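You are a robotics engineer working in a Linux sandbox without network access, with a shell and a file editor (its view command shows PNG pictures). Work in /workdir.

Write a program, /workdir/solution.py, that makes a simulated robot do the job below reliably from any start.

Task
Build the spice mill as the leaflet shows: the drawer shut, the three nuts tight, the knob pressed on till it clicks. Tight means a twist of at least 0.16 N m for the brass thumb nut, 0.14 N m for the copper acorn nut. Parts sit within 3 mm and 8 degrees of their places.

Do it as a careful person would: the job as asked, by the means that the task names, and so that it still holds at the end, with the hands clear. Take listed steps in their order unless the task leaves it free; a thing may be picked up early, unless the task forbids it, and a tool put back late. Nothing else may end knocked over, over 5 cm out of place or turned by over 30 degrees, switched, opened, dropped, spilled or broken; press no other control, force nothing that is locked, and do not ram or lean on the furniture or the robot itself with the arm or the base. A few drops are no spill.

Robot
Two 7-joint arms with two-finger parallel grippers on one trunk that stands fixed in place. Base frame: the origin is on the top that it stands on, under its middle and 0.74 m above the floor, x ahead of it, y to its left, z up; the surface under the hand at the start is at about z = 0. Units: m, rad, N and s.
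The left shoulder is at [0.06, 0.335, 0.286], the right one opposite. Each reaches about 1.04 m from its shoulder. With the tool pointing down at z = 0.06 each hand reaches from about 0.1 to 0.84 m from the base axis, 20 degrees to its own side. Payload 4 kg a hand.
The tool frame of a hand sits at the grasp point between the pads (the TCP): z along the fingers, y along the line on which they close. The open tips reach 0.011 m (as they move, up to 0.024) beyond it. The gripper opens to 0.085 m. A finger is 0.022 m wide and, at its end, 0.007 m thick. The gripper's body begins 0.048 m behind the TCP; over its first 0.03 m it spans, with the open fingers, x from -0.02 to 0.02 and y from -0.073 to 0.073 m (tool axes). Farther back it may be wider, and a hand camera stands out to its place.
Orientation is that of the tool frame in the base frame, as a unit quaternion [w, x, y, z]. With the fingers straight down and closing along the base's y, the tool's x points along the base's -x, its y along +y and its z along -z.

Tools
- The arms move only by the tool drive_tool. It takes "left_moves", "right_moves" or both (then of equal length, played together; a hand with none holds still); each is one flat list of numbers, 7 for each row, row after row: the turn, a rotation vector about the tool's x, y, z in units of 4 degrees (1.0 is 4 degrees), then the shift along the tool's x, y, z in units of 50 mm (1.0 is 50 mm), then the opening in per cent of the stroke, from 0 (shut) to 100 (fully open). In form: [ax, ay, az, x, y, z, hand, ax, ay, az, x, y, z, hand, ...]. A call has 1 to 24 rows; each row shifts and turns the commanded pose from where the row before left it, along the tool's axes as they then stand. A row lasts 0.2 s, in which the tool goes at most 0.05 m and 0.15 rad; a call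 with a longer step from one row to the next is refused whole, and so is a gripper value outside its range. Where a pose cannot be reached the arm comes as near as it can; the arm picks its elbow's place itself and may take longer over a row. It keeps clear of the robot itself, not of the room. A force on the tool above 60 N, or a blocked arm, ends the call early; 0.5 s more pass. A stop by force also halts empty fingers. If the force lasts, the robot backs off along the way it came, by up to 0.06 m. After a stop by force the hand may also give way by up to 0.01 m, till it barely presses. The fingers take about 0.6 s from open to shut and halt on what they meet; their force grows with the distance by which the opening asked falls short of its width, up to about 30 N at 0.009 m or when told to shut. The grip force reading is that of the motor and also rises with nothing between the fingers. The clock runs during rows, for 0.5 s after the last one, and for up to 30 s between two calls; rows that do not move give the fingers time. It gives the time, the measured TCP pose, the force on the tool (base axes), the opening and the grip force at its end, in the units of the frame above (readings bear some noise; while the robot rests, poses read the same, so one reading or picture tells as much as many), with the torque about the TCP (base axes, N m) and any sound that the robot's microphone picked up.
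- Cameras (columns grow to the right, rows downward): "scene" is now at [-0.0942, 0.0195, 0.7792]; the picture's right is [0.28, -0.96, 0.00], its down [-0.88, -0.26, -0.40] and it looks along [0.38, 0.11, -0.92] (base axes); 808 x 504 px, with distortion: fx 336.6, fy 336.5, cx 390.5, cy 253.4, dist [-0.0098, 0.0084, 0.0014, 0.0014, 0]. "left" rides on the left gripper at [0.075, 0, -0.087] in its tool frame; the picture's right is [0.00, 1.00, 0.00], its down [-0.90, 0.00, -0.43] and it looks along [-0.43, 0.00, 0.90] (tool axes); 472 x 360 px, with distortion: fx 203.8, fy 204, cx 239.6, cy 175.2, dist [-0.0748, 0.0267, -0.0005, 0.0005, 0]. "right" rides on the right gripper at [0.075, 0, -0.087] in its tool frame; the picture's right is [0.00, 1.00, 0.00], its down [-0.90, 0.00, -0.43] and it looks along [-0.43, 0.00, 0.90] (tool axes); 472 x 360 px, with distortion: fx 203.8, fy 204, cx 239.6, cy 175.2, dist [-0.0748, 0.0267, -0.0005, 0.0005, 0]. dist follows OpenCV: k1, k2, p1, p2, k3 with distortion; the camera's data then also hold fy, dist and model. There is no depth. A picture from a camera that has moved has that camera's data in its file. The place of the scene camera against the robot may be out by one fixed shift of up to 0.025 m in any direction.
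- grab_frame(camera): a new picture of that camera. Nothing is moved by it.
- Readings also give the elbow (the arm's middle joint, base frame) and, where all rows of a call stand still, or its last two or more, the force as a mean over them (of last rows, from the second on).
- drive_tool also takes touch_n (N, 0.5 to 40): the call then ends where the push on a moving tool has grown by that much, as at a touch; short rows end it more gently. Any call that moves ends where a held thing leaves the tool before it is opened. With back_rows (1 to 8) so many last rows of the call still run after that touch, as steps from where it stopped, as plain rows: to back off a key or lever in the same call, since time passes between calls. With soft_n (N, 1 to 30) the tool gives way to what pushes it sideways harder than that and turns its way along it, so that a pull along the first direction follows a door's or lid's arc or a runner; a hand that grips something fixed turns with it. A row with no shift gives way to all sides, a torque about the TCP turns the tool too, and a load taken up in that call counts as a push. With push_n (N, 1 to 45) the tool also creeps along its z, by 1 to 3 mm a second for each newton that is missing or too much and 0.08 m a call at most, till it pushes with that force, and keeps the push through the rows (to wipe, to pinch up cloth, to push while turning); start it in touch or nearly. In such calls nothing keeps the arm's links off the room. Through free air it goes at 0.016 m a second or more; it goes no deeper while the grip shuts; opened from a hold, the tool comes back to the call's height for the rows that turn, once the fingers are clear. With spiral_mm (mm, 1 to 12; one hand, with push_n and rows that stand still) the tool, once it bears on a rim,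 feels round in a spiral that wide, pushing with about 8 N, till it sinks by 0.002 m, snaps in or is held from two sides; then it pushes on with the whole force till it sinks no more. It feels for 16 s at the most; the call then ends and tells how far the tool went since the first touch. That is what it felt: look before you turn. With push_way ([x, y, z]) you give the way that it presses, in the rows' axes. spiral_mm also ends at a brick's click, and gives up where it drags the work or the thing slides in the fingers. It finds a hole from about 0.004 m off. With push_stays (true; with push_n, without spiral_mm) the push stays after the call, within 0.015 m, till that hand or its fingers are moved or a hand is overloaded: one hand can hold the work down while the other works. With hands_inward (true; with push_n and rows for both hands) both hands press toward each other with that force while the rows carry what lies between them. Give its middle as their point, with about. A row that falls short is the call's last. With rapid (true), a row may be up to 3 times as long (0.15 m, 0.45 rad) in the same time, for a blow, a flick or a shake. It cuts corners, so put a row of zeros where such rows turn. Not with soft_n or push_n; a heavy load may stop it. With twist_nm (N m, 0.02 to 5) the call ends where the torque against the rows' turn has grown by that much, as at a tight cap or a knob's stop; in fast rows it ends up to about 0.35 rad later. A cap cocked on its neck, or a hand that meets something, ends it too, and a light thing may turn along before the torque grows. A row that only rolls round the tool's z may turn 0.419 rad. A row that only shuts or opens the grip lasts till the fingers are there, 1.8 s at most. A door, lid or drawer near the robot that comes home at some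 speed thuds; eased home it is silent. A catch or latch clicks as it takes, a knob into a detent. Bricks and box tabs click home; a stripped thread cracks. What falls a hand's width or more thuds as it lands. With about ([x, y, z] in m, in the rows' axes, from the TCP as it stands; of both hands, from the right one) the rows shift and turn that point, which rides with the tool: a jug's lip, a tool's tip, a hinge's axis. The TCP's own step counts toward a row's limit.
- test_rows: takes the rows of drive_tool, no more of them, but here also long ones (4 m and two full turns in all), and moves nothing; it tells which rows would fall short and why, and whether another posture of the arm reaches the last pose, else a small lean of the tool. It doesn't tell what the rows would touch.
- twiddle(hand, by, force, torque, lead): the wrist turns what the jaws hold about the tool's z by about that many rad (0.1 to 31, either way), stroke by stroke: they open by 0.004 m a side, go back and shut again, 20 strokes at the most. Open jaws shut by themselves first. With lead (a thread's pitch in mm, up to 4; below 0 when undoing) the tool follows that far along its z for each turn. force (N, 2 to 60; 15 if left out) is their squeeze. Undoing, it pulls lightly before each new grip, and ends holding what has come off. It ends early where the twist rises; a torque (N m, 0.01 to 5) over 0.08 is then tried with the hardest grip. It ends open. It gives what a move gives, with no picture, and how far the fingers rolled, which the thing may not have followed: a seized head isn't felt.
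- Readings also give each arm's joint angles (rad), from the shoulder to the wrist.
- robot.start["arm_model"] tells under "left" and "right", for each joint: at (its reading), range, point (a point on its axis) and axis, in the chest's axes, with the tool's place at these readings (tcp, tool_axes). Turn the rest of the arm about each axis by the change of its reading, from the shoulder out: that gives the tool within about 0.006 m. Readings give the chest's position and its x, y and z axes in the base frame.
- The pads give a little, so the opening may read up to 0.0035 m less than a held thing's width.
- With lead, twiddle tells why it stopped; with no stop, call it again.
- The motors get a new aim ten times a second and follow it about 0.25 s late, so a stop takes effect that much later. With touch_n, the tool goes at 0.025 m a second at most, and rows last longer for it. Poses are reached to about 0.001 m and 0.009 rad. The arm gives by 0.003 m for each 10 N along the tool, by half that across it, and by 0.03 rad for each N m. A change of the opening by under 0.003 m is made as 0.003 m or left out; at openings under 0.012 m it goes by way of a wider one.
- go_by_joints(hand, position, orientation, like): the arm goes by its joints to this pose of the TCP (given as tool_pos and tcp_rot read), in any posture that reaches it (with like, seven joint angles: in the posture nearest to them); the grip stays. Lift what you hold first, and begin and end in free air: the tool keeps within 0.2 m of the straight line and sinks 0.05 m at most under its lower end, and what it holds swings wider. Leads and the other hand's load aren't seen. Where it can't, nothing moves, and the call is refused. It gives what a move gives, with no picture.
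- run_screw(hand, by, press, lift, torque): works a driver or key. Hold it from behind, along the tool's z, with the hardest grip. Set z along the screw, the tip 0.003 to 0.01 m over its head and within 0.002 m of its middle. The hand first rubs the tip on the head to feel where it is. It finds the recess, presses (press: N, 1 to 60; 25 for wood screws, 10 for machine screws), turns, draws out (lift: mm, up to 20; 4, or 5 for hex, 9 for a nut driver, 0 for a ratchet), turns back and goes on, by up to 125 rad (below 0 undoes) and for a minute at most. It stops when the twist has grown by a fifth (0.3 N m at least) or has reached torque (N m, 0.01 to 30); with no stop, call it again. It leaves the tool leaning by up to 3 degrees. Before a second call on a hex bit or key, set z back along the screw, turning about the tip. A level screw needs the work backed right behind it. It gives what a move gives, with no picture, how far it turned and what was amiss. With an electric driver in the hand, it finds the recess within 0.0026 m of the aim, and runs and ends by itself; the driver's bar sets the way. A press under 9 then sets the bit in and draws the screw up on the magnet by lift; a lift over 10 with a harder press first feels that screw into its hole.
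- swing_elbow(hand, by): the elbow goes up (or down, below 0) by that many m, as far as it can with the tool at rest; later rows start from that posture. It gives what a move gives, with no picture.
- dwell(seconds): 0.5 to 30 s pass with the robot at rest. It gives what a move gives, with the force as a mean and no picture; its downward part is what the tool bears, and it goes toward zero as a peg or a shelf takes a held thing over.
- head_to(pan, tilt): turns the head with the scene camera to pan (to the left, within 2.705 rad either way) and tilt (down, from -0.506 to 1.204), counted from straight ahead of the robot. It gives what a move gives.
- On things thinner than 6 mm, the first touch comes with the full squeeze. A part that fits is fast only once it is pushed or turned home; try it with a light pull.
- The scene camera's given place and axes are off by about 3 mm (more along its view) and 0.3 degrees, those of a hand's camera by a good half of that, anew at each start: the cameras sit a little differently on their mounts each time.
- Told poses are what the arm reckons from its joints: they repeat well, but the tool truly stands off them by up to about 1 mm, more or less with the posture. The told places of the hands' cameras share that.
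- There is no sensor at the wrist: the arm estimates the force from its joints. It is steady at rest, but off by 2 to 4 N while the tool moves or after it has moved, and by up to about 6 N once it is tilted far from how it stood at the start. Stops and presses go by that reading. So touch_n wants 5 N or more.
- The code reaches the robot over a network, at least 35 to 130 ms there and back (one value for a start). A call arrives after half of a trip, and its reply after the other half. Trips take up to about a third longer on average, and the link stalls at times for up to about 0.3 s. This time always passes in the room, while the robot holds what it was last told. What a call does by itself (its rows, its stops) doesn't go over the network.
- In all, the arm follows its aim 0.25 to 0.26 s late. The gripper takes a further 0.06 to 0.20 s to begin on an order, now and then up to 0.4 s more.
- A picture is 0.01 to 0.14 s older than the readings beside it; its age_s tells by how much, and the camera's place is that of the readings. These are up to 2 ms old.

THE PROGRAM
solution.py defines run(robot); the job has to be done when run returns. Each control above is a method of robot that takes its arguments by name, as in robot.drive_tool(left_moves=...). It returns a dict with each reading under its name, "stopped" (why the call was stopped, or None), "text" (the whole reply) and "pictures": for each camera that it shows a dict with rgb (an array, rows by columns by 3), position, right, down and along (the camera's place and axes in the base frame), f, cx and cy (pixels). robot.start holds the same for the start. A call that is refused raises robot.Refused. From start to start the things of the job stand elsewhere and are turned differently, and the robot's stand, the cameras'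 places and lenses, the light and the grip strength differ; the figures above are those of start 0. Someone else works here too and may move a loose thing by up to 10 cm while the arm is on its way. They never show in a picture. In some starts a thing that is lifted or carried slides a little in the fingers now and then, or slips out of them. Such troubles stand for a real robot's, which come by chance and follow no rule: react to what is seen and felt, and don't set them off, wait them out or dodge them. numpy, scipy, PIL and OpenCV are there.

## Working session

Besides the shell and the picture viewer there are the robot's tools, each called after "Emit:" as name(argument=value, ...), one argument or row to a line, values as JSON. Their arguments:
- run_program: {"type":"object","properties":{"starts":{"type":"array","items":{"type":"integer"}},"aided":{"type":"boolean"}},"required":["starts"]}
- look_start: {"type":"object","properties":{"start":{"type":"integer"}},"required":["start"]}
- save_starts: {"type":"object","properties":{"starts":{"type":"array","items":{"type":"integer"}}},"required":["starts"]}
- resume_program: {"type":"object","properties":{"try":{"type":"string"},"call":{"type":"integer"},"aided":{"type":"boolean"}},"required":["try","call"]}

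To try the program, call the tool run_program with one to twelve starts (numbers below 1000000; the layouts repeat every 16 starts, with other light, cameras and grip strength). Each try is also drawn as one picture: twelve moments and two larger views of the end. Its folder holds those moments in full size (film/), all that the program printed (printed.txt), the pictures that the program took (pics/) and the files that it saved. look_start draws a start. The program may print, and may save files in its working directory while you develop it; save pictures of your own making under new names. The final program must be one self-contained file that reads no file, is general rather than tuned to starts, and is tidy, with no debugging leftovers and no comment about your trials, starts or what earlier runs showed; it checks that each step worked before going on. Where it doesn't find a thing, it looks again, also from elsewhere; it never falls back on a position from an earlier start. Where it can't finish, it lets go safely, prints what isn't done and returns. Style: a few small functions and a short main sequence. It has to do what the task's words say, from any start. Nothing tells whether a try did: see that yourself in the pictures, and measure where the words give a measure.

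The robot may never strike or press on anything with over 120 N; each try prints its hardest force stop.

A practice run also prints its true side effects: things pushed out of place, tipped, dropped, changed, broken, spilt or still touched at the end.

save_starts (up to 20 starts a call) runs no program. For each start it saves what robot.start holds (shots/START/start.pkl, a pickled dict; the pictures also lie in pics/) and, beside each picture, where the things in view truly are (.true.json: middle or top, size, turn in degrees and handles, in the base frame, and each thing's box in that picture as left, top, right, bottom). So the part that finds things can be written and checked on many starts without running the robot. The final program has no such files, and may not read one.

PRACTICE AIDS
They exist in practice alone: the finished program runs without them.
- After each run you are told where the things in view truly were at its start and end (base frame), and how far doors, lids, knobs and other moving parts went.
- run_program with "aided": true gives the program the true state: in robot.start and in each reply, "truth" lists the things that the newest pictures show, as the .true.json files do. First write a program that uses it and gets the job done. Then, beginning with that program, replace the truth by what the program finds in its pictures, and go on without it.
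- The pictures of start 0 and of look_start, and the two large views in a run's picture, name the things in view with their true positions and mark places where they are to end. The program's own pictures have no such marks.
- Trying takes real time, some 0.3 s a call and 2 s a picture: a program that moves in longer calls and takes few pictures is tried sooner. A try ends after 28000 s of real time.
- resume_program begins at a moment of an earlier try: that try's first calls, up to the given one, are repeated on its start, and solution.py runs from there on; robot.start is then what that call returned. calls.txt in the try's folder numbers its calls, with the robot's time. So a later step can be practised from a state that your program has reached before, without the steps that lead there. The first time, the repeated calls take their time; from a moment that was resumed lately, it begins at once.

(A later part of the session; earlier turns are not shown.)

View /workdir/v/a.png

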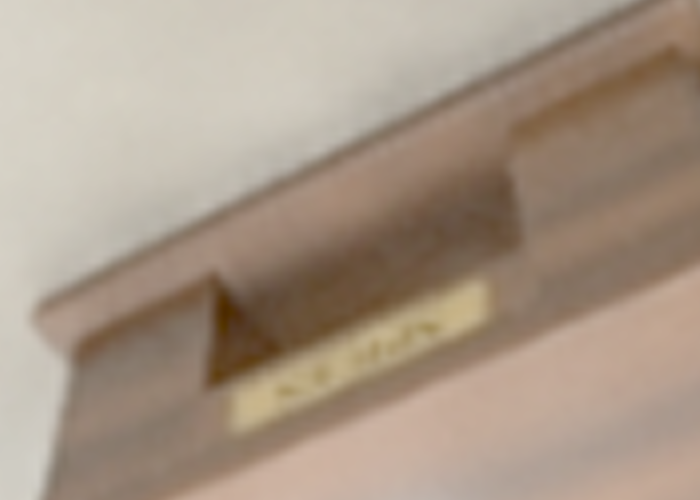

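```bash
cd /workdir && wc -l src/*.py && cat src/g_job.py
```

```text
  108 src/a_geom.py
  128 src/b_shapes.py
  131 src/c_sight.py
  178 src/d_find.py
  287 src/e_arms.py
  335 src/f_bench.py
  500 src/g_job.py
 1667 total
# ---------------------------------------------------------------- the steps

DRAWER_OUT, DRAWER_HALF, DRAWER_SHUT = mm(0, [-120, -68, -18], [13, 9.5, 8])
DRAWER_WAY = mm([0, 0, 2, -2, 2, -2, 0], [-109, -109, -107, -105, -103, -101, -99], [13, 7.5, 7.5, 7.5, 8, 8, 9])
PUSHING = combos(turn('x', [0, 20, 40]), turn('z', [90, 270]), DOWN, shift(z=-fingertip(0)))
DROOP = turn('y', 6)
TAPS = place(np.r_[turn('z', [0, 120, 240, 60, 180, 300]) @ mm(1.5), all_round(60) @ mm(2.8)])[:, :2]
THREAD, FORK = 0.006, 0.027
TWIST = {'thumb nut': 0.28, 'acorn nut': 0.25}


def straight(kind):
    """A cost that rules out all grips but those along the part's axis."""
    return np.where(norm(place(grips(kind).poses @ shift(z=-1))[:, :2], axis=1) < 0.001, 0, np.inf)


def find_front(bench, box):
    """Looks at both long sides of the box, for the one with the bright label over the dark opening."""
    sides, contrasts = box.pose @ all_round(180), [0.25, 0.25]
    for i, side in enumerate(sides):
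        for view in bench.look_at_side(side):
            label, opening = (view.pixels(place(side @ mm(np.arange(-20, 21), -50, z))) for z in (50, 35))
            contrasts[i] = np.median(sample(view.colour[..., 0], label) - sample(view.colour[..., 0], opening))
    box.pose = sides[np.argmax(contrasts)]


def choose_site(bench, box):
    """A pose for the box that both hands reach and where the drawer can go in; and the parts in the way there."""
    sites = np.r_[[box.pose], combos(shift(*np.mgrid[0.3:0.53:0.02, -0.12:0.13:0.02]), all_round(15))]
    shifted = np.arange(len(sites)) > 0
    cost = 3 * shifted + (norm((place(sites) - (0.41, 0, 0)) / (0.13, 0.11, 1), axis=1)) ** 4 + (heading(inv(box.pose) @ sites) / 150) ** 2
    aside, ahead, _ = place(inv(bench.area) @ sites @ DRAWER_OUT).T
    cost += 99 * ((ahead < -0.55) | (place(sites @ DRAWER_OUT)[:, 0] < 0.25)) + 5 * (ahead > -0.11 * (abs(aside) < 0.28))
    cost += np.interp(place(inv(bench.area) @ sites)[:, 1], [-0.11, -0.07, -0.069], [0, 1.5, 3])
    in_way = {}
    for thing in bench.things:
        if thing is not box:
            points = thing.points[thing.points[:, 2] < 0.1]
            x, y, _ = np.moveaxis(moved(np.float32(inv(sites)), np.float32(points[::len(points) // 600 + 1])), -1, 0)
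            lane = ((abs(x) < 0.06) & (abs(y + 0.125) < 0.068)).any(1) & (thing.kind != 'drawer')
            gap = np.maximum(abs(x) - 0.066, abs(y) - 0.057).min(1)
            effort = min(bench.effort(thing), 99) if thing.kind in GRIPS else 99
            leaning = thing.kind == 'spindle' and gap[0] < 0.003
            in_way[thing] = lane | shifted & (leaning | (gap < (0.045 if thing.kind in GRIPS else 0.015)))
            cost += in_way[thing] * (3 + effort / 2) + ~shifted * (gap < 0.06) * effort / 2
    best = cost.argmin()
    return sites[best], [thing for thing in in_way if in_way[thing][best] and thing.kind in GRIPS]


def stand_box(bench):
    box = bench.the('box')
    find_front(bench, box)
    site, in_way = choose_site(bench, box)
    bench.reserved = [Thing('box', site), Thing('drawer', site @ DRAWER_OUT)]
    for thing in sorted(in_way, key=lambda thing: thing.kind != 'spindle'):
        bench.make_room(thing)
        bench.put_aside(thing)
    if not np.allclose(site, box.pose):
        bench.put_down(bench.fetch(box, [site]), site)
    bench.add_to_mill(box)


def aim(bench, hand, seat, base):
    """Brings the load over its seat on the base. Returns the pose in which, by the pictures, it will sit."""
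    twin, view = bench.carry(hand, base.pose @ seat)
    bench.see_mill(view)
    if base.kind == 'crank':
        fit(base, [view], (0, 0, 0, 0, 0, 0.015), frame=level(base.pose), others=bench.things)
    if hand.load.kind == 'ring':  # it has little play, and over the spindle's top it is still far from its hole
        hand.drive(shift(z=0.026) @ base.pose @ seat @ twin @ inv(hand.grip), step=0.005, touch_n=8)
        bench.see_mill(bench.see_load(hand))
    return base.pose @ seat @ twin


def tap_in(bench, hand, seat, base):
    """Tries the seat and spots round it till the load goes down. If a tap tips the load, the gap is on its low side."""
    aside = np.zeros(2)
    for spot in TAPS:
        if bench.lower(hand, shift(*aside) @ aim(bench, hand, seat, base)) < 0.004:
            return True
        hand.rise(0.018)
        bench.see_load(hand)
        aside = aside + 0.0014 * unit(hand.load.pose[:2, 2]) if tilt(hand.load.pose) > 3 else spot
    return False


def rub_in(bench, hand, seat, base):
    """Lowers the load, and feels round for the seat if it stands on a rim."""
    goal = aim(bench, hand, seat, base)
    if bench.lower(hand, goal) > 0.0035:
        hand.press(8, spiral_mm=4)
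        hand.rise(min(goal[2, 3] - (hand.pose @ hand.grip)[2, 3] - 0.002, 0), **GENTLY)
    return (hand.pose @ hand.grip)[2, 3] - goal[2, 3] < 0.004


def offer(bench, hand, seat, base='box'):
    """Sets the load on its seat. A wide part would tip in the fingers if it were rubbed."""
    kind, base = hand.load.kind, bench.the(base)
    if not (tap_in if kind in ('ring', 'hopper', 'bridge') else rub_in)(bench, hand, seat, base):
        raise Trouble(f'the {kind} did not go on')
    bench.offered = [Thing(kind, base.pose @ seat)]


def put_on(bench, thing, seat):
    hand = bench.fetch(thing, [bench.the('box').pose @ seat])
    offer(bench, hand, seat)
    return hand


def count_in(bench):
    """Counts the offered part to the mill, if it has been seen on its seat."""
    for seat, thing in product(bench.offered, bench.loose):
        off = inv(seat.pose) @ thing.pose
        if thing.kind == seat.kind and norm(place(off)) < 0.005 and tilt(off) < 8:
            thing.pose = seat.pose @ turn('z', heading(off))
            bench.add_to_mill(thing)
            return True
    return False


def fit_part(bench, mount, kind, seat):
    """Mounts a part, lets go, and looks whether it sits as it should."""
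    if count_in(bench):
        return
    thing = bench.the(kind)
    if thing not in bench.loose:
        raise Trouble(f'no loose {kind} is to be seen')
    if thing.tipped and kind in ('bridge', 'crank'):
        lay_flat(bench, thing)
    if bench.effort(thing) > bench.effort(thing, *bench.mill) + 30:
        shove_mill(bench, thing)
    hand = mount(bench, thing, seat)
    bench.let_go(hand)
    view = hand.look()
    bench.see_mill(view)
    thing.pose = bench.offered[0].pose
    if fit(thing, [view], (0.001, 0.001, 0.0015, 0, 0, 0.1 * (kind == 'crank')), frame=thing.pose, others=bench.mill) < 0.26:
        thing.pose = bench.find_on_mill(bench.offered[0]).pose
    if not count_in(bench):
        raise Trouble(f'the {kind} lies askew')


def reach_for(bench, thing, poises, opening, extra=0):
    """Chooses a hand and one of these tool poses in the frame of a fitted thing."""
    cost = bench.costs(thing.pose @ poises, opening, bench.heights(*([thing, *bench.mill] if opening else []))) + extra
    cost += [[hand.parked] for hand in bench.hands]
    if np.isinf(cost.min()):
        raise Trouble(f'no hand can get at the {thing.kind}')
    hand = bench.hands[cost.argmin() // len(poises)]
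    bench.use(hand)
    return hand, poises[cost.argmin() % len(poises)]


def hover(bench, hand, thing, poise):
    """Goes with open fingers to above a pose in the thing's frame, and looks where the mill now is."""
    hand.asked = STROKE
    hand.travel(shift(z=0.06) @ thing.pose @ poise, bench.heights())
    view = hand.look()
    bench.see_mill(view)
    return view


def shove_mill(bench, thing):
    """Pushes the mill away from a part that has fallen too close to it for the fingers."""
    box, sides = bench.the('box'), all_round(90) @ mm(0, [-80, -90, -80, -90], 60)
    ways = shift(*0.05 * (box.pose @ sides)[:, :3, 1].T)
    risks = bench.heights(*bench.mill).risk(mm(z=3) @ ways @ box.pose, box.shape.points)
    best = np.argmin(np.minimum(risks, 9) - 100 * norm(place(ways @ box.pose) - thing.middle, axis=1))
    hand, poise = reach_for(bench, box, sides[best] @ PUSHING[-2:], 0)
    hover(bench, hand, box, poise)
    hand.open_to(0)
    hand.drive(box.pose @ poise, shift(*1.3 * place(ways[best])) @ box.pose @ poise, step=0.004, touch_n=15)
    hand.drive(box.pose @ poise, step=0.015)
    bench.follow_mill(Thing('box', ways[best] @ box.pose))
    hover(bench, hand, box, poise)


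def lay_flat(bench, thing):
    """Takes a flat part that has fallen on its edge by the top, and leans it over till it falls on its underside."""
    under = -thing.pose[:2, 2]
    edge = shift(*place(thing.pose)) @ shift(z=thing.shape.ends[0, 1]) @ turn('z', np.degrees(np.arctan2(under[0], -under[1])))
    hand, poise = reach_for(bench, thing, combos(inv(thing.pose) @ edge @ mm(0, 4, 13), all_round(180), DOWN, shift(z=-fingertip(0))), 0.02)
    hover(bench, hand, thing, poise)
    hand.open_to(0.02)
    hand.drive(thing.pose @ poise, **GENTLY)
    hand.open_to(0)
    hand.drive(*edge @ turn('x', [10, 20, 30, 40]) @ inv(edge) @ hand.pose, touch_n=10)
    hand.open_to(0.014)
    hand.drive(hand.pose @ shift(z=-0.03), step=0.004)
    bench.let_go(hand)
    if bench.inspect(thing) < LIKELY or thing.tipped:
        raise Trouble(f'the {thing.kind} does not lie flat')


def insert_drawer(bench):
    box, drawer = bench.the('box'), bench.the('drawer')
    aside, inward, _ = place(inv(box.pose) @ drawer.pose)
    if abs(aside) > 0.01 or not -0.1 < inward < 0 or abs(heading(inv(box.pose) @ drawer.pose)) > 15:
        hand = bench.fetch(drawer, box.pose @ [DRAWER_OUT, DRAWER_HALF])
        look_past_drawer(bench, hand)
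        bench.carry(hand, box.pose @ DRAWER_OUT)
        out, *way = box.pose @ [DRAWER_OUT, *DRAWER_WAY, DRAWER_HALF] @ inv(hand.grip)  # down on the sill, then in with a wiggle
        hand.drive(out, **GENTLY)
        hand.settle(out)
        if hand.drive(*way, step=0.002, touch_n=10):
            hand.drive(out, step=0.005)
            raise Trouble('the drawer did not go in')
        bench.offered = [Thing('drawer', box.pose @ DRAWER_HALF)]
        bench.let_go(hand)
    shut_drawer(bench)
    bench.add_to_mill(drawer)
    bench.reserved = []


def look_past_drawer(bench, hand):
    """Looks at the box from where the drawer in the hand doesn't hide it."""
    box, heights = bench.the('box'), bench.heights(hand.load)
    stands = combos(box.pose, all_round(30), mm(130, 0, 100), DOWN)
    stands = shift(z=hand.headroom(stands, heights)) @ stands
    turns = heading(inv(stands) @ box.pose @ DRAWER_OUT @ inv(hand.grip))
    hand.travel(stands[np.argmin(bench.costs(stands, hand.width, heights)[hand.index] + abs(turns) / 30)], heights)
    hand.load.pose = hand.pose @ hand.grip
    bench.see_mill(hand.look())


def see_drawer(bench, view):
    """Finds in a picture how far the drawer stands out."""
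    shut, drawer = bench.the('box').pose @ DRAWER_SHUT, bench.the('drawer')
    found = [Thing('drawer', pose) for pose in shut @ mm(y=-np.arange(0, 80, 10))]
    ratings = [fit(thing, [view], (0, 0.006, 0, 0.04 * (i > 3), 0, 0), frame=thing.pose, others=set(bench.things) - {drawer})
               for i, thing in enumerate(found)]
    if max(ratings) < 0.15:
        raise Trouble('the drawer is not in the box')
    drawer.pose = shut @ shift(y=(inv(shut) @ found[np.argmax(ratings)].pose)[1, 3])
    return (inv(drawer.pose) @ shut)[1, 3]


def shut_drawer(bench):
    """Pushes on the drawer's knob with shut fingers till a picture shows it shut."""
    box, drawer = bench.the('box'), bench.the('drawer')
    hand, poise = reach_for(bench, drawer, mm(0, -82, 10) @ PUSHING, 0)
    fingers = moved(poise, hand_points(0))
    slack = drawer.shape.ends[0, 1] - fingers[abs(fingers[:, 2] - 0.02) < 0.005, 1].max()
    see_drawer(bench, hover(bench, hand, drawer, poise))
    for further in (0.002, 0.004, 0.006):
        hand.open_to(0)
        hand.drive(shift(z=0.06) @ drawer.pose @ poise, drawer.pose @ poise, **GENTLY)
        drawer.pose = box.pose @ DRAWER_SHUT
        hand.drive(drawer.pose @ shift(y=slack + further) @ poise, step=0.003, touch_n=12)
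        hand.drive(drawer.pose @ poise, shift(z=0.06) @ drawer.pose @ poise, step=0.015)
        if see_drawer(bench, hover(bench, hand, drawer, poise)) < 0.0015:
            return
    raise Trouble('the drawer does not shut')


def helping(bench, tools, axis, opening):
    """What these poses cost each hand, which must keep clear of the other one as that turns about the upright axis."""
    points, wrists = moved(tools, hand_points(opening)[::3]) - axis, place(tools) - WRIST * tools[:, :3, 2] - axis
    room = norm(points[..., :2], axis=-1) - np.interp(points[..., 2], [-0.01, 0, 0.04, 0.08, 0.09], [0, 0.035, 0.055, 0.085, 0.12])
    clear = [(room.min(1) > 0) & (hand.sign * wrists[:, 1] > 0.06) for hand in bench.hands]
    return np.where(clear, bench.costs(tools, opening, bench.heights(*(bench.mill if opening else []))), np.inf)


def corners(box):
    """The tool's poses that have the shut fingers just over a corner of the box."""
    spots = mm([50, 50, -50, -50], [40, -40, 40, -40], 90)
    return combos(box, spots, all_round(15), turn('y', [25, 40, 55]), DOWN, all_round(90), shift(z=-fingertip(0)))


def forks(cranks):
    """The tool's poses that have the end of such a crank between the open fingers."""
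    return combos(cranks, mm(66), turn('y', 70), DOWN, all_round(180), shift(z=-fingertip(FORK)))


def braces(bench, kind, seat):
    """The ways to hold the box down or, for the acorn nut, the crank still: their costs for each hand, the poses, the opening."""
    box, opening = bench.the('box'), FORK * (kind == 'acorn nut')
    tools = forks(level(bench.the('crank').pose)) if opening else corners(box.pose)
    return helping(bench, tools, place(box.pose @ seat), opening), tools, opening


@contextmanager
def braced(bench, helper, kind, seat):
    """Has the helping hand hold against the twist of a nut."""
    cost, tools, opening = braces(bench, kind, seat)
    if np.isinf(cost[helper.index].min()):
        raise Trouble(f'the {helper.side} hand cannot hold the mill')
    tool = tools[cost[helper.index].argmin()]
    outside = shift(*-0.06 * unit(tool[:2, 2])) @ tool
    helper.fold(READY)
    helper.asked = opening
    helper.travel(outside, bench.heights())
    helper.drive(tool, step=0.005, touch_n=10)
    if not opening:
        helper.rise(-0.02, **GENTLY)
        helper.press(14, rows=6, push_stays=True)
    try:
        yield
    finally:
        helper.drive(tool, outside, step=0.01)
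        bench.park(helper)


def start_nut(bench, nut, seat):
    """Sets a nut on its thread and gives it a first turn."""
    extra = straight(nut.kind) + braces(bench, nut.kind, seat)[0].min(1)[::-1, None] / 2
    hand = bench.fetch(nut, [bench.the('box').pose @ seat], extra)
    offer(bench, hand, shift(z=THREAD) @ seat)
    nut.pose, hand.load = hand.pose @ hand.grip, None
    with braced(bench, bench.other(hand), nut.kind, seat) if nut.kind == 'acorn nut' else nullcontext():
        for _ in range(2):
            hand.screw(seat[2, 3] + 0.032, TWIST[nut.kind])
    return hand


def round_nut(nut):
    """The tool's poses for turning a fitted nut, and the opening that passes over it."""
    width = grips(nut.kind).widths[0]
    return combos(mm(z=4.5), all_round(15), DOWN, shift(z=-fingertip(width))), width + PLAY


def tighten(bench, seat):
    """Turns the nut that was fitted last down its thread, till it twice holds against more twist than is asked."""
    nut, turned = bench.mill[-1], 0
    nut.pose, twist = bench.the('box').pose @ seat, TWIST[nut.kind]
    poises, opening = round_nut(nut)
    hand, poise = reach_for(bench, nut, poises, opening, braces(bench, nut.kind, seat)[0].min(1)[::-1, None] / 2)
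    view = hover(bench, hand, nut, poise)
    if nut.kind == 'acorn nut':
        see_crank(bench, view)
    hand.open_to(opening)
    hand.drive(nut.pose @ poise, **GENTLY)
    with braced(bench, bench.other(hand), nut.kind, seat):
        height = (nut.pose @ poise)[2, 3]
        for _ in range(16):
            stroke, stopped = hand.screw(height, twist)
            turned += stroke
            if (stopped or turned > 32) and all(hand.try_nut(height, 0.7 * twist) for _ in range(2)):
                break
        else:
            raise Trouble(f'the {nut.kind} did not come tight')
    bench.let_go(hand)


def see_crank(bench, view):
    """Corrects the crank's turn by a picture, and returns it in degrees from the box's long side."""
    crank, hub = bench.the('crank'), shift(*place(bench.the('crank').pose))
    for turns, least in (([SAME], 0.2), (all_round(12), 0.13)):
        found = [Thing('crank', pose) for pose in hub @ turns @ inv(hub) @ crank.pose]
        for leeway in (0.12, 0.03):
            ratings = [fit(thing, [view], (0, 0, 0, 0, 0, leeway), frame=hub, others=set(bench.things) - {crank}) for thing in found]
        if max(ratings) > least:
            crank.pose = found[np.argmax(ratings)].pose
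            return heading(inv(bench.the('box').pose) @ crank.pose)
    raise Trouble('the crank is not to be seen')


def put_on_crank(bench, crank, seat):
    """Turns the crank on the spindle till it drops on the square, and leaves it where a hand can hold it."""
    box, seats = bench.the('box'), seat @ all_round(5)
    nut = box.pose @ seat @ mm(z=9.5)
    cost = helping(bench, forks(box.pose @ seats), place(nut), FORK).reshape(2, len(seats), -1).min(2)
    cost += (bench.holds('acorn nut', nut, bench.heights())[0] + straight('acorn nut')).min(1)[::-1, None]
    cost -= [[5 * norm(bench.the('acorn nut').middle - helper.shoulder)] for helper in bench.hands]
    seat = seats[(cost + np.roll(cost, 2, 1) + np.roll(cost, -2, 1)).argmin() % len(seats)]
    hand = bench.fetch(crank, box.pose @ seat @ turn('z', [-50, 50]), straight('crank'))
    offer(bench, hand, mm(z=8.5) @ seat @ turn('z', -50))
    for degrees, wobble in ((50, 0), (50, 0), (-50, 1.2), (-50, 1.2), (50, 1.2), (50, 1.2)):
        rows = np.arange(1, 25)
        way = turn('z', degrees * rows / 24) @ mm(wobble * np.sin(rows * np.pi / 3), wobble * np.sin(rows * np.pi / 4))
        hand.drive(*hand.pose @ hand.grip @ way @ inv(hand.grip), push_n=4)
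        if (hand.pose @ hand.grip)[2, 3] < seat[2, 3] + 0.0035:
            break
    else:
        raise Trouble('the crank did not drop on the square')
    hand.drive(hand.pose @ hand.grip @ turn('z', heading(inv(hand.pose @ hand.grip) @ box.pose @ seat)) @ inv(hand.grip), swing=0.06)
    bench.offered = [Thing('crank', box.pose @ seat @ DROOP)]
    return hand


def turn_crank(bench):
    """Turns the crank by its nut till it points along the box, as in the leaflet."""
    nut, crank = bench.the('acorn nut'), bench.the('crank')
    crank.pose, (poises, opening) = level(crank.pose), round_nut(nut)
    hand, poise = reach_for(bench, nut, poises, opening)
    for _ in range(6):
        off = np.clip(see_crank(bench, hover(bench, hand, nut, poise)), -100, 100)
        if abs(off) < 3:
            return
        first, last = nut.pose @ turn('z', [off / 2, -off / 2]) @ poise
        hand.asked = opening
        hand.drive(shift(z=0.03) @ first)
        hand.drive(first, **GENTLY)
        hand.open_to(0)
        hand.drive(last, swing=0.08)
        crank.pose = crank.pose @ turn('z', -off)
        bench.let_go(hand)
    raise Trouble('the crank does not turn')


def put_on_knob(bench, knob, seat):
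    turn_crank(bench)
    hand = bench.fetch(knob, [bench.the('crank').pose @ seat], straight('knob'))
    offer(bench, hand, mm(z=3) @ seat, 'crank')
    return hand


def press_knob(bench):
    """Presses on the knob with shut fingers, harder and harder, till it clicks."""
    knob = bench.the('knob')
    if not any(hand.clicked for hand in bench.hands):
        hand, poise = reach_for(bench, knob, combos(mm(z=42), all_round(15), DOWN, shift(z=-fingertip(0))), 0)
        hover(bench, hand, knob, poise)
        hand.open_to(0)
        hand.drive(knob.pose @ mm(z=-12) @ poise, **GENTLY)
        for force in (14, 22, 30, 38, 45):
            if not hand.clicked:
                hand.press(force, rows=8)
        hand.rise(0.05, step=0.01)
        if not hand.clicked:
            raise Trouble('the knob does not click')


STEPS = [
    ('table found', Bench.find_bearings),
    ('parts found', Bench.survey),
    ('box stood ready', stand_box),
    ('drawer in and shut', insert_drawer),
    ('spindle in', fit_part, put_on, 'spindle', mm(z=46)),
    ('burr ring in', fit_part, put_on, 'ring', mm(z=60)),
    ('hopper on', fit_part, put_on, 'hopper', mm(z=75)),
    ('first pillar on', fit_part, put_on, 'pillar', mm(50, 0, 72)),
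    ('second pillar on', fit_part, put_on, 'pillar', mm(-50, 0, 72)),
    ('bridge on', fit_part, put_on, 'bridge', mm(z=113)),
    ('first thumb nut on', fit_part, start_nut, 'thumb nut', mm(50, 0, 121)),
    ('first thumb nut tight', tighten, mm(50, 0, 121)),
    ('second thumb nut on', fit_part, start_nut, 'thumb nut', mm(-50, 0, 121)),
    ('second thumb nut tight', tighten, mm(-50, 0, 121)),
    ('crank on', fit_part, put_on_crank, 'crank', mm(z=142.5)),
    ('acorn nut on', fit_part, start_nut, 'acorn nut', mm(z=152)),
    ('acorn nut tight', tighten, mm(z=152)),
    ('knob on', fit_part, put_on_knob, 'knob', mm(72, 0, 9)),
    ('knob clicked home', press_knob),
    ('crank along the box', turn_crank),
    ('drawer still shut', shut_drawer),
]


def lay_down(bench, hand):
    """Puts the load on a free spot or, failing that, on whatever is under it."""
    heights, ways = bench.heights(hand.load), twins(hand.load.kind) @ inv(hand.grip)
    with suppress(Trouble, bench.robot.Refused):
        hand.rise(hand.headroom(hand.pose, heights), step=0.005)
        spots = sorted(bench.free_spots(hand.load), key=lambda spot: bench.costs(spot @ ways, hand.width + PLAY, heights)[hand.index].min())
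        for spot in spots[:1]:
            bench.put_down(hand, spot)
    if hand.load:
        hand.rise(-hand.pose[2, 3], **GENTLY)
        bench.let_go(hand)


def free_hands(bench):
    """Draws both hands clear and lays down what they hold."""
    for hand in sorted(bench.hands, key=lambda hand: tilt(hand.pose)):
        if hand.load:
            lay_down(bench, hand)
        elif not hand.parked:
            bench.let_go(hand)
        bench.park(hand)


def attempt(bench, name, step, *arguments):
    """Does a step; after a mishap it looks over the table again and has another go, in another way if there is one."""
    for hand in bench.hands:
        hand.misses = []
    for again in range(7):
        try:
            if again:
                free_hands(bench)
                bench.survey(closely=again > 2)
            step(bench, *arguments)
            return True
        except (Trouble, bench.robot.Refused) as trouble:
            print(f'{name}: {trouble}')
            for hand in bench.hands:
                hand.misses += [] if hand.parked else [hand.aim]
        except Danger as danger:
            print(f'{name}: {danger}')
            break
    return False


def run(robot):
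    bench = Bench(robot)
    for done, step in enumerate(STEPS):
        if not attempt(bench, *step):
            print('Not done:', ', '.join(name for name, *_ in STEPS[done:]))
            break
    with suppress(Trouble, Danger, robot.Refused):
        free_hands(bench)
```

```bash
cd /workdir && cat src/e_arms.py && cat build.sh rs.py lg.sh why.sh mk.sh
```

```text
# ---------------------------------------------------------------- arms

STROKE, PLAY, SLIDE, WIND = 0.0853, 0.011, 0.022, 1.8
UPPER_ARM, FOREARM, WRIST = 0.4208, 0.3143, 0.3095
READY, PARKED = (0.25, 1.42, 0, 1.47, 0), (-0.2, 0.9, 0, 1.5, 0)
MARGINS = np.array([0.002, 0.004, 0.008, 0.016, 0.06])
CELL = 0.002
ENDWAYS = turn('x', [90, 270])


def fingertip(opening):
    """How far the fingertips reach beyond the TCP."""
    return np.interp(opening, [0, 0.017, 0.03, 0.043, 0.06, 0.072, STROKE], [0.0241, 0.0245, 0.0238, 0.0223, 0.0192, 0.016, 0.011])


def hand_solids(opening):
    """The two fingers, the palm, the body and the cameras, in the tool's frame."""
    half, tip = 500 * opening, 1000 * fingertip(opening)
    sections = [(19.5, 4, 68, -78), (17, half - 1, half + 31, tip - 49), (19.5, half + 1, half + 17, tip - 41),
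                (11, half, half + 17, tip - 38), (11, half, half + 14, tip - 20), (11, half, half + 7.5, tip - 10), (11, half, half + 7.5, tip)]
    finger = np.array([[(x, outer, z), (-x, outer, z), (-x, inner, z), (x, inner, z)] for x, inner, outer, z in sections]) / 1000
    return [finger, finger * (-1, -1, 1), loft(CORNERS, [(20, 27, -78), (20, 27, -56), (11, 27, -48), (0, 0, -48)]),
            block(76, 84, -150, -76), block(48, 46, -118, -74, x=78), block(60, 100, -190, -130, x=60)]


@lru_cache(None)
def hand_points(opening):
    return np.float32(np.concatenate([surface(quads(grid), 0.007 if i < 2 else 0.01) for i, grid in enumerate(hand_solids(opening))]))


# Where a part may be gripped, how wide it is there, and how far the fingertips go past that spot; the best place first.
GRIPS = {
    'box': [(combos(all_round(180), mm(0, 37, 67), all_round(180)), 33.5, 8)],
    'drawer': [(mm(0, -13, 23) @ turn('z', [90, 270]), 56.1, 11)],
    'spindle': [(mm(z=[62, 48, 78, 90]), 9.5, 5), (mm(z=12), 29.5, 7)],
    'ring': [(mm(z=19), 49.3, 5), (mm(z=13), 49.3, 4)],
    'hopper': [(mm(z=33), 71, 8), (mm(z=3), 54.5, 5)],
    'pillar': [(mm(z=29), 16.3, 12), (mm(z=20.5), 16.3, 5), (mm(z=20.5) @ ENDWAYS, 41, 5)],
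    'bridge': [(mm(z=4), 20.5, 5), (mm([25, -25], 0, 4), 13.5, 2), (mm([50, -50], 0, 4), 20.5, 3)],
    'thumb nut': [(mm(z=9), 22.5, 5), (mm(z=7.6) @ ENDWAYS, 15.2, 5)],
    'crank': [(mm(z=6) @ all_round(180), 18, 3.5), (combos(mm([30, 48], 0, 5), all_round(180)), 12, 3)],
    'acorn nut': [(mm(z=8), 20.5, 5), (mm(z=12) @ ENDWAYS, 24, 5)],
    'knob': [(mm(z=20), 28.8, 10), (mm(z=15.6) @ ENDWAYS, 31.2, 6)],
}
Grips = namedtuple('Grips', 'poses widths costs')


@lru_cache(None)
def grips(kind):
    """The tool's poses on a part, at all slants that keep the hand itself off the part."""
    part, found = KDTree(SHAPES[kind].points), []
    for rank, (spots, width, depth) in enumerate(GRIPS[kind]):
        body, tip = hand_points(width / 1000 + PLAY), fingertip(width / 1000)
        if kind == 'box':  # one finger goes into its hole, which the shape lacks
            body = body[body[:, 2] < tip - 0.02]
        for spot, slant, shallow in product(spots.reshape(-1, 4, 4), range(-150, 151, 15), (0, 1, -1)):
            past = (depth + 2.5 * ('nut' in kind and abs(slant) > 40)) * (1 - 0.3 * abs(shallow))
            pose = spot @ turn('y', slant) @ DOWN @ mm(6 * shallow * np.sign(slant), 0, past) @ shift(z=-tip)
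            if part.query(moved(pose, body), distance_upper_bound=0.01)[0].min() > 0.0035:
                found.append((pose, width / 1000, 2 * rank + (0, 0.7, 2)[shallow] + abs(slant) / 45))
    return Grips(*map(np.array, zip(*found)))


def twins(kind):
    """The turns that leave a part as it was."""
    ends = [SAME, mm(z=41) @ DOWN] if kind == 'pillar' else SAME
    return combos(all_round(15 if SHAPES[kind].round else 180 if kind == 'bridge' else 360), ends)


def cells(points):
    """The rows and columns of the height map under the points."""
    return np.clip(np.int32((points[..., 0] + 0.3) / CELL), 0, 749), np.clip(np.int32((points[..., 1] + 1) / CELL), 0, 999)


class Heights:
    """A map of how high everything stands, grown by each of the margins; and what can't be passed over."""

    def __init__(self, things):
        top, self.wall = np.full((750, 1000), -1, np.float32), np.array([0, 0, 0, -9])
        for thing in things:
            if thing.kind != 'robot':
                np.maximum.at(top, cells(thing.points), thing.points[:, 2])
            if thing.kind == 'leaflet':
                self.wall = inv(thing.pose @ shift(y=0.21))[1]
        self.top, self.grown = top, []
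        for margin in MARGINS:
            size = 2 * round(margin / CELL) + 1
            kind = cv2.MORPH_ELLIPSE if 3 < size < 20 else cv2.MORPH_RECT
            self.grown.append(cv2.dilate(top, cv2.getStructuringElement(kind, (size, size))) + margin)

    def gap(self, points, grade):
        """For each set of points, how far it could sink and still keep that margin."""
        return (points[..., 2] - self.grown[grade][cells(points)]).min(-1)

    def room(self, points, tall=1.0):
        """For each set of points, how far it is from the wall behind the leaflet and from the robot's posts, taken as so tall."""
        x, y, z = np.moveaxis(points, -1, 0)
        posts = [np.maximum(np.hypot(x - a / 1000, y - b / 1000) - 0.045, z - tall) for a, b in POSTS]
        return np.min([-(points @ self.wall[:3] + self.wall[3]), *posts], (0, -1))

    def risk(self, poses, points):
        """A cost for the points at each of the poses: 0 if well clear, infinite if they touch."""
        points = moved(np.float32(poses), points)
        risk = np.select([self.gap(points, grade) < 0 for grade in range(4)], [np.inf, 3, 1, 0.3], 0)
        return np.where((points[..., 2].min(-1) < 0.001) | (self.room(points) < 0.02), np.inf, risk)


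class Hand:
    """An arm with its gripper and camera. Its joints are reckoned with the elbow straight up."""

    def __init__(self, robot, side):
        self.robot, self.side, self.reading = robot, side, robot.start
        self.index, self.sign = (0, 1) if side == 'left' else (1, -1)
        self.shoulder = np.array([0.06, 0.33 * self.sign, 0.286])
        self.mount = camera_mount(robot.start['pictures'][side])
        self.asked, self.parked, self.home = STROKE, False, 0.0
        self.load, self.grip, self.width = None, SAME, 0.0
        self.clicked, self.by_wall, self.knocks = False, False, 0
        self.aim, self.misses = SAME, []  # where it last went, and where this step has gone wrong before

    @property
    def pose(self):
        pose = shift(*self.reading[self.side + '_tool_pos'])
        pose[:3, :3] = Rotation.from_quat(np.roll(self.reading[self.side + '_tcp_rot'], -1)).as_matrix()
        return pose

    @property
    def opening(self):
        return self.reading[self.side + '_opening']

    @property
    def roll(self):
        return self.sign * self.reading[self.side + '_joint angles'][6]

    def joints(self, tools):
        x, y, z = (place(tools) - WRIST * tools[..., :3, 2] - self.shoulder).T
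        swing, out = np.arctan2(y, x), np.hypot(x, y)
        bend = np.arccos(np.clip((out ** 2 + z ** 2 - UPPER_ARM ** 2 - FOREARM ** 2) / (2 * UPPER_ARM * FOREARM), -1, 1))
        lean = np.arctan2(out, z) - np.arctan2(FOREARM * np.sin(bend), UPPER_ARM + FOREARM * np.cos(bend))
        wrist = turn('y', -np.degrees(lean + bend)) @ turn('z', -np.degrees(swing)) @ tools
        return np.stack([swing * self.sign, lean, bend, np.arctan2(wrist[..., 1, 2], wrist[..., 0, 2]),
                         np.radians(tilt(wrist)), np.arctan2(-wrist[..., 2, 1], wrist[..., 2, 0])], -1)

    def tool(self, joints):
        swing, lean, bend, twist, nod, roll = np.degrees(joints).T
        return (shift(*self.shoulder) @ turn('z', swing * self.sign) @ turn('y', lean) @ shift(z=UPPER_ARM) @ turn('y', bend)
                @ shift(z=FOREARM) @ turn('z', twist) @ turn('y', nod) @ shift(z=WRIST) @ turn('z', roll + 180))

    def strain(self, tools, heights):
        """A cost for each tool pose: infinite where the arm can't take it or would touch something."""
        swing, lean, bend, twist, nod, roll = self.joints(tools).T
        wrist = place(tools) - WRIST * tools[:, :3, 2]
        elbow = self.shoulder + UPPER_ARM * np.c_[np.sin(lean) * np.cos(swing), np.sin(lean) * np.sin(swing) * self.sign, np.cos(lean)]
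        links = np.r_[np.linspace(wrist + 0.15 * tools[:, :3, 2], wrist, 4), np.linspace(wrist, elbow, 6)].swapaxes(0, 1)
        other_arm = self.shoulder * (1, -1, 1) + place(turn('y', np.degrees(PARKED[0])) @ shift(z=np.linspace(0, UPPER_ARM, 6)))
        apart = norm(links[:, :, None] - other_arm, axis=-1).min((1, 2))
        able = ((bend > 0.3) & (bend < 2.45) & (lean > 0.05) & (abs(swing) < 1.9) & (abs(twist) < 2.2) & (nod > 0.15) & (nod < 1.95)
                & (abs(roll) < 2.75) & (heights.gap(links, 4) > 0) & (heights.room(links, 0.4) > 0.06) & (wrist[:, 2] > 0.07) & (apart > 0.118))
        slant = (180 - tilt(tools)) / 45
        cost = (roll / 2.6) ** 4 + (twist / 1.8) ** 2 + ((bend - 1.45) / 1.05) ** 6 + slant ** 2 + slant
        cost += np.interp(apart, [0.118, 0.15], [3, 0]) + sum(3 * (norm((tools - miss) * (2, 2, 2, 8), axis=(1, 2)) < 1.5) for miss in self.misses)
        return np.where(able, cost, np.inf)

    def call(self, name, **arguments):
        self.reading = getattr(self.robot, name)(**arguments)
        self.clicked |= 'heard: snap' in self.reading['text']
        if any(words in str(self.reading['stopped']) for words in ('passed its limit', 'was blocked')):
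            self.knocks += 1
            if self.knocks > 3:
                raise Danger(f'the {self.side} arm keeps running into things')
        if self.load and self.opening < self.width - 0.006:
            kind, self.load = self.load.kind, None
            raise Trouble(f'the {kind} slipped out of the fingers')
        return self.reading['stopped']

    def drive(self, *poses, step=0.04, swing=0.13, **options):
        """Goes straight from pose to pose. Returns why it was stopped, if it was."""
        rows, now = [], self.pose
        for pose in poses:
            spin, way = rotvec(inv(now) @ pose), place(pose) - place(now)
            count = int(max(norm(way) / step, norm(spin) / swing)) + 1
            for i in range(count):
                axes = now[:3, :3] @ Rotation.from_rotvec(spin * i / count).as_matrix()
                rows.append([*np.degrees(spin) / 4 / count, *way @ axes / 0.05 / count, 100 * self.asked / STROKE])
            now = pose
        for first in range(0, len(rows), 24):
            if self.call('drive_tool', **{self.side + '_moves': np.ravel(rows[first:first + 24]).tolist()}, **options):
                break
        return self.reading['stopped']

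    def rise(self, height, **options):
        return self.drive(shift(z=height) @ self.pose, **options)

    def press(self, force, rows=2, **options):
        """Pushes straight down."""
        self.drive(*[self.pose] * rows, push_n=force, push_way=(-self.pose[2, :3]).tolist(), **options)

    def open_to(self, opening):
        self.asked = min(opening, STROKE)
        self.drive(self.pose)

    def screw(self, height, torque):
        """Gives a nut one stroke and goes back, open, to that height. Returns the turn, and whether a twist ended it."""
        stopped = self.call('twiddle', hand=self.side, by=max(WIND - self.roll, 0.2), lead=1.0, torque=torque)
        turned, self.asked = self.reading['fingers rolled'], self.opening
        if not 0.026 < self.opening < 0.04:
            raise Trouble('the fingers lost the nut')
        self.wind_back(height)
        return turned, bool(stopped)

    def try_nut(self, height, torque):
        """Whether a nut holds against that twist, in the hardest grip."""
        opening = self.asked
        self.open_to(0)
        stopped = self.drive(self.pose @ turn('z', 45), swing=0.12, twist_nm=torque)
        self.open_to(opening)
        self.wind_back(height)
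        return bool(stopped)

    def wind_back(self, height):
        self.drive(*self.pose @ turn('z', np.degrees(-WIND - self.roll) * np.array([0.5, 1])), swing=0.3)
        self.raise_elbow()
        self.settle(shift(z=height) @ upright(self.pose @ DOWN) @ DOWN)

    def raise_elbow(self):
        """The elbow sags sideways as the tool turns; beside the wall there is little room for that."""
        if abs(self.reading[self.side + '_joint angles'][2]) > (0.2 if self.by_wall else 0.7):
            with suppress(self.robot.Refused):
                self.call('swing_elbow', hand=self.side, by=0.3)

    def settle(self, pose):
        """Takes out what a move has left over."""
        for _ in range(4):
            if norm(place(pose) - place(self.pose)) > 0.0006:
                self.drive(shift(*0.25 * (place(self.pose) - place(pose))) @ pose)

    def headroom(self, poses, heights):
        """How much higher than these poses the hand and its load are clear of everything."""
        load = moved(self.grip, self.load.shape.points) if self.load else np.zeros((0, 3))
        points = moved(poses, np.r_[hand_points(round(self.opening, 3)), load])
        return np.clip(np.maximum(-heights.gap(points, 3), 0.02 - points[..., 2].min(-1)), 0, 0.3)

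    def ways(self, goal, heights):
        """Paths to the goal, from a wide swing to a straight line, each lifted as far as is needed."""
        ends = self.joints(np.array([self.pose, goal]))
        ends[0, 5] = np.unwrap([self.roll, ends[0, 5]])[1]
        swing = self.tool(np.linspace(*ends, 3 + int(abs((ends[1] - ends[0]) * (30, 30, 15, 8, 8, 6)).max())))
        line = np.linspace(place(self.pose), place(goal), len(swing))
        for bow in (1, 0.5, 0):
            way = swing.copy()
            way[:, :3, 3] = line + (place(swing) - line) * (bow, bow, 0)
            high = way[:, 2, 3] + self.headroom(shift(z=-SLIDE * bool(self.load)) @ way, heights)
            high = np.minimum(np.maximum.accumulate(high), np.maximum.accumulate(high[::-1])[::-1])
            way[:, 2, 3] = [high[max(i - 2, 0):i + 3].max() for i in range(len(way))]
            yield way

    def travel(self, goal, heights):
        """Takes the hand and its load over everything to the goal."""
        self.aim = goal
        way = min(self.ways(goal, heights), key=lambda way: np.minimum(self.strain(way, heights), 30).mean() + 20 * way[:, 2, 3].mean()
                  + 30 * (heights.room(moved(way, hand_points(STROKE))) < 0.02).mean())
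        for stretch in np.split(way, range(1, len(way), 5 if self.by_wall else 24)):
            if self.drive(*stretch) or norm(place(stretch[-1]) - place(self.pose)) > 0.03:
                if 'meet the other arm' in self.reading['text']:
                    self.drive(shift(y=0.04 * self.sign) @ self.pose)
                raise Trouble(f'the {self.side} arm was held up on its way')
            self.raise_elbow()
        if self.drive(goal, step=0.025):
            raise Trouble(f'the {self.side} hand met something on its way down')

    def fold(self, posture):
        pose = self.tool([self.home, *posture])
        self.call('go_by_joints', hand=self.side, position=place(pose).tolist(), like=[-self.home, posture[0], 0, *posture[1:]],
                  orientation=np.roll(Rotation.from_matrix(pose[:3, :3]).as_quat(), 1).tolist())
        self.parked = posture is PARKED

    def look(self):
        picture = self.robot.grab_frame(camera=self.side)['pictures'][self.side]
        view = View(picture)
        view.pose = self.pose @ self.mount
        for grid in hand_solids(self.opening)[:4]:
            view.free &= view.clear_of(moved(self.pose, quads(grid)))
        return view




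#!/bin/sh
# build.sh            -> final program ; build.sh x.py -> with the harness and x.py
cd /workdir
if [ -z "$1" ]; then cat src/*.py > solution.py; else cat src/*.py harness.py "$@" > solution.py; fi
wc -l solution.py
"""rs.py RUNDIR 'first step' nsteps [attempts] : solution.py that resumes at that step"""
import sys,pickle,os
d=pickle.load(open(f'runs/{sys.argv[1]}/log.pkl','rb')); n,things,hands=d['marks'][sys.argv[2]]
open('x1.py','w').write(f'''
MOUNTS={ {h:m.tolist() for h,m in d['mounts'].items()} }
def camera_mount(p): return np.array(MOUNTS[p])
_init2=Bench.__init__
def init2(self,robot):
    robot.start=dict(robot.start,pictures={{'left':'left','right':'right'}}); SPY.n={n}
    _init2(self,robot); self.fixed=[]
    for k,p,g in {things}: getattr(self,g).append(Thing(k,np.array(p)))
    for h,s in zip(self.hands,{[tuple(map(float,h)) for h in hands]}): h.parked,h.home,h.asked=bool(s[0]),s[1],s[2]
Bench.__init__=init2
i=[s[0] for s in STEPS].index({sys.argv[2]!r}); STEPS=STEPS[i:i+{sys.argv[3]}]
''')
os.system('./build.sh x1.py')
if len(sys.argv)>4:
    s=open('solution.py').read().replace('for again in range(7)',f'for again in range({sys.argv[4]})'); open('solution.py','w').write(s)
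print('call',n)
#!/bin/sh
# lg.sh run start from to  (call numbers)
awk -v a=$3 -v b=$4 '{n=substr($1,2)+0; if(n>=a&&n<=b)print}' /workdir/runs/$1_start$2/log.txt | sed "s/  */ /g; s/stopped in row//; s/the force on the tool changed.*/touch/; s/drive_tool //; s/\[ /[/g; s/'//g" | cut -c1-${5:-200}
#!/bin/sh
# why.sh run pattern lines
for f in $(ls -v /workdir/runs/$1*/log.txt); do grep -B${3:-3} "PRINT.*$2" $f | sed "s/^/$(echo $f | sed 's/.*start\([0-9]*\).*/\1/') /; s/  */ /g; s/stopped in row//; s/the force on the tool changed.*/touch/" | cut -c1-175; done
(python mock.py 0 1 2 3 4 5 6 7 > o1.txt 2>&1 &  python mock.py 8 9 10 11 12 13 14 15 > o2.txt 2>&1; wait); cat o1.txt o2.txt | cut -c1-330
```

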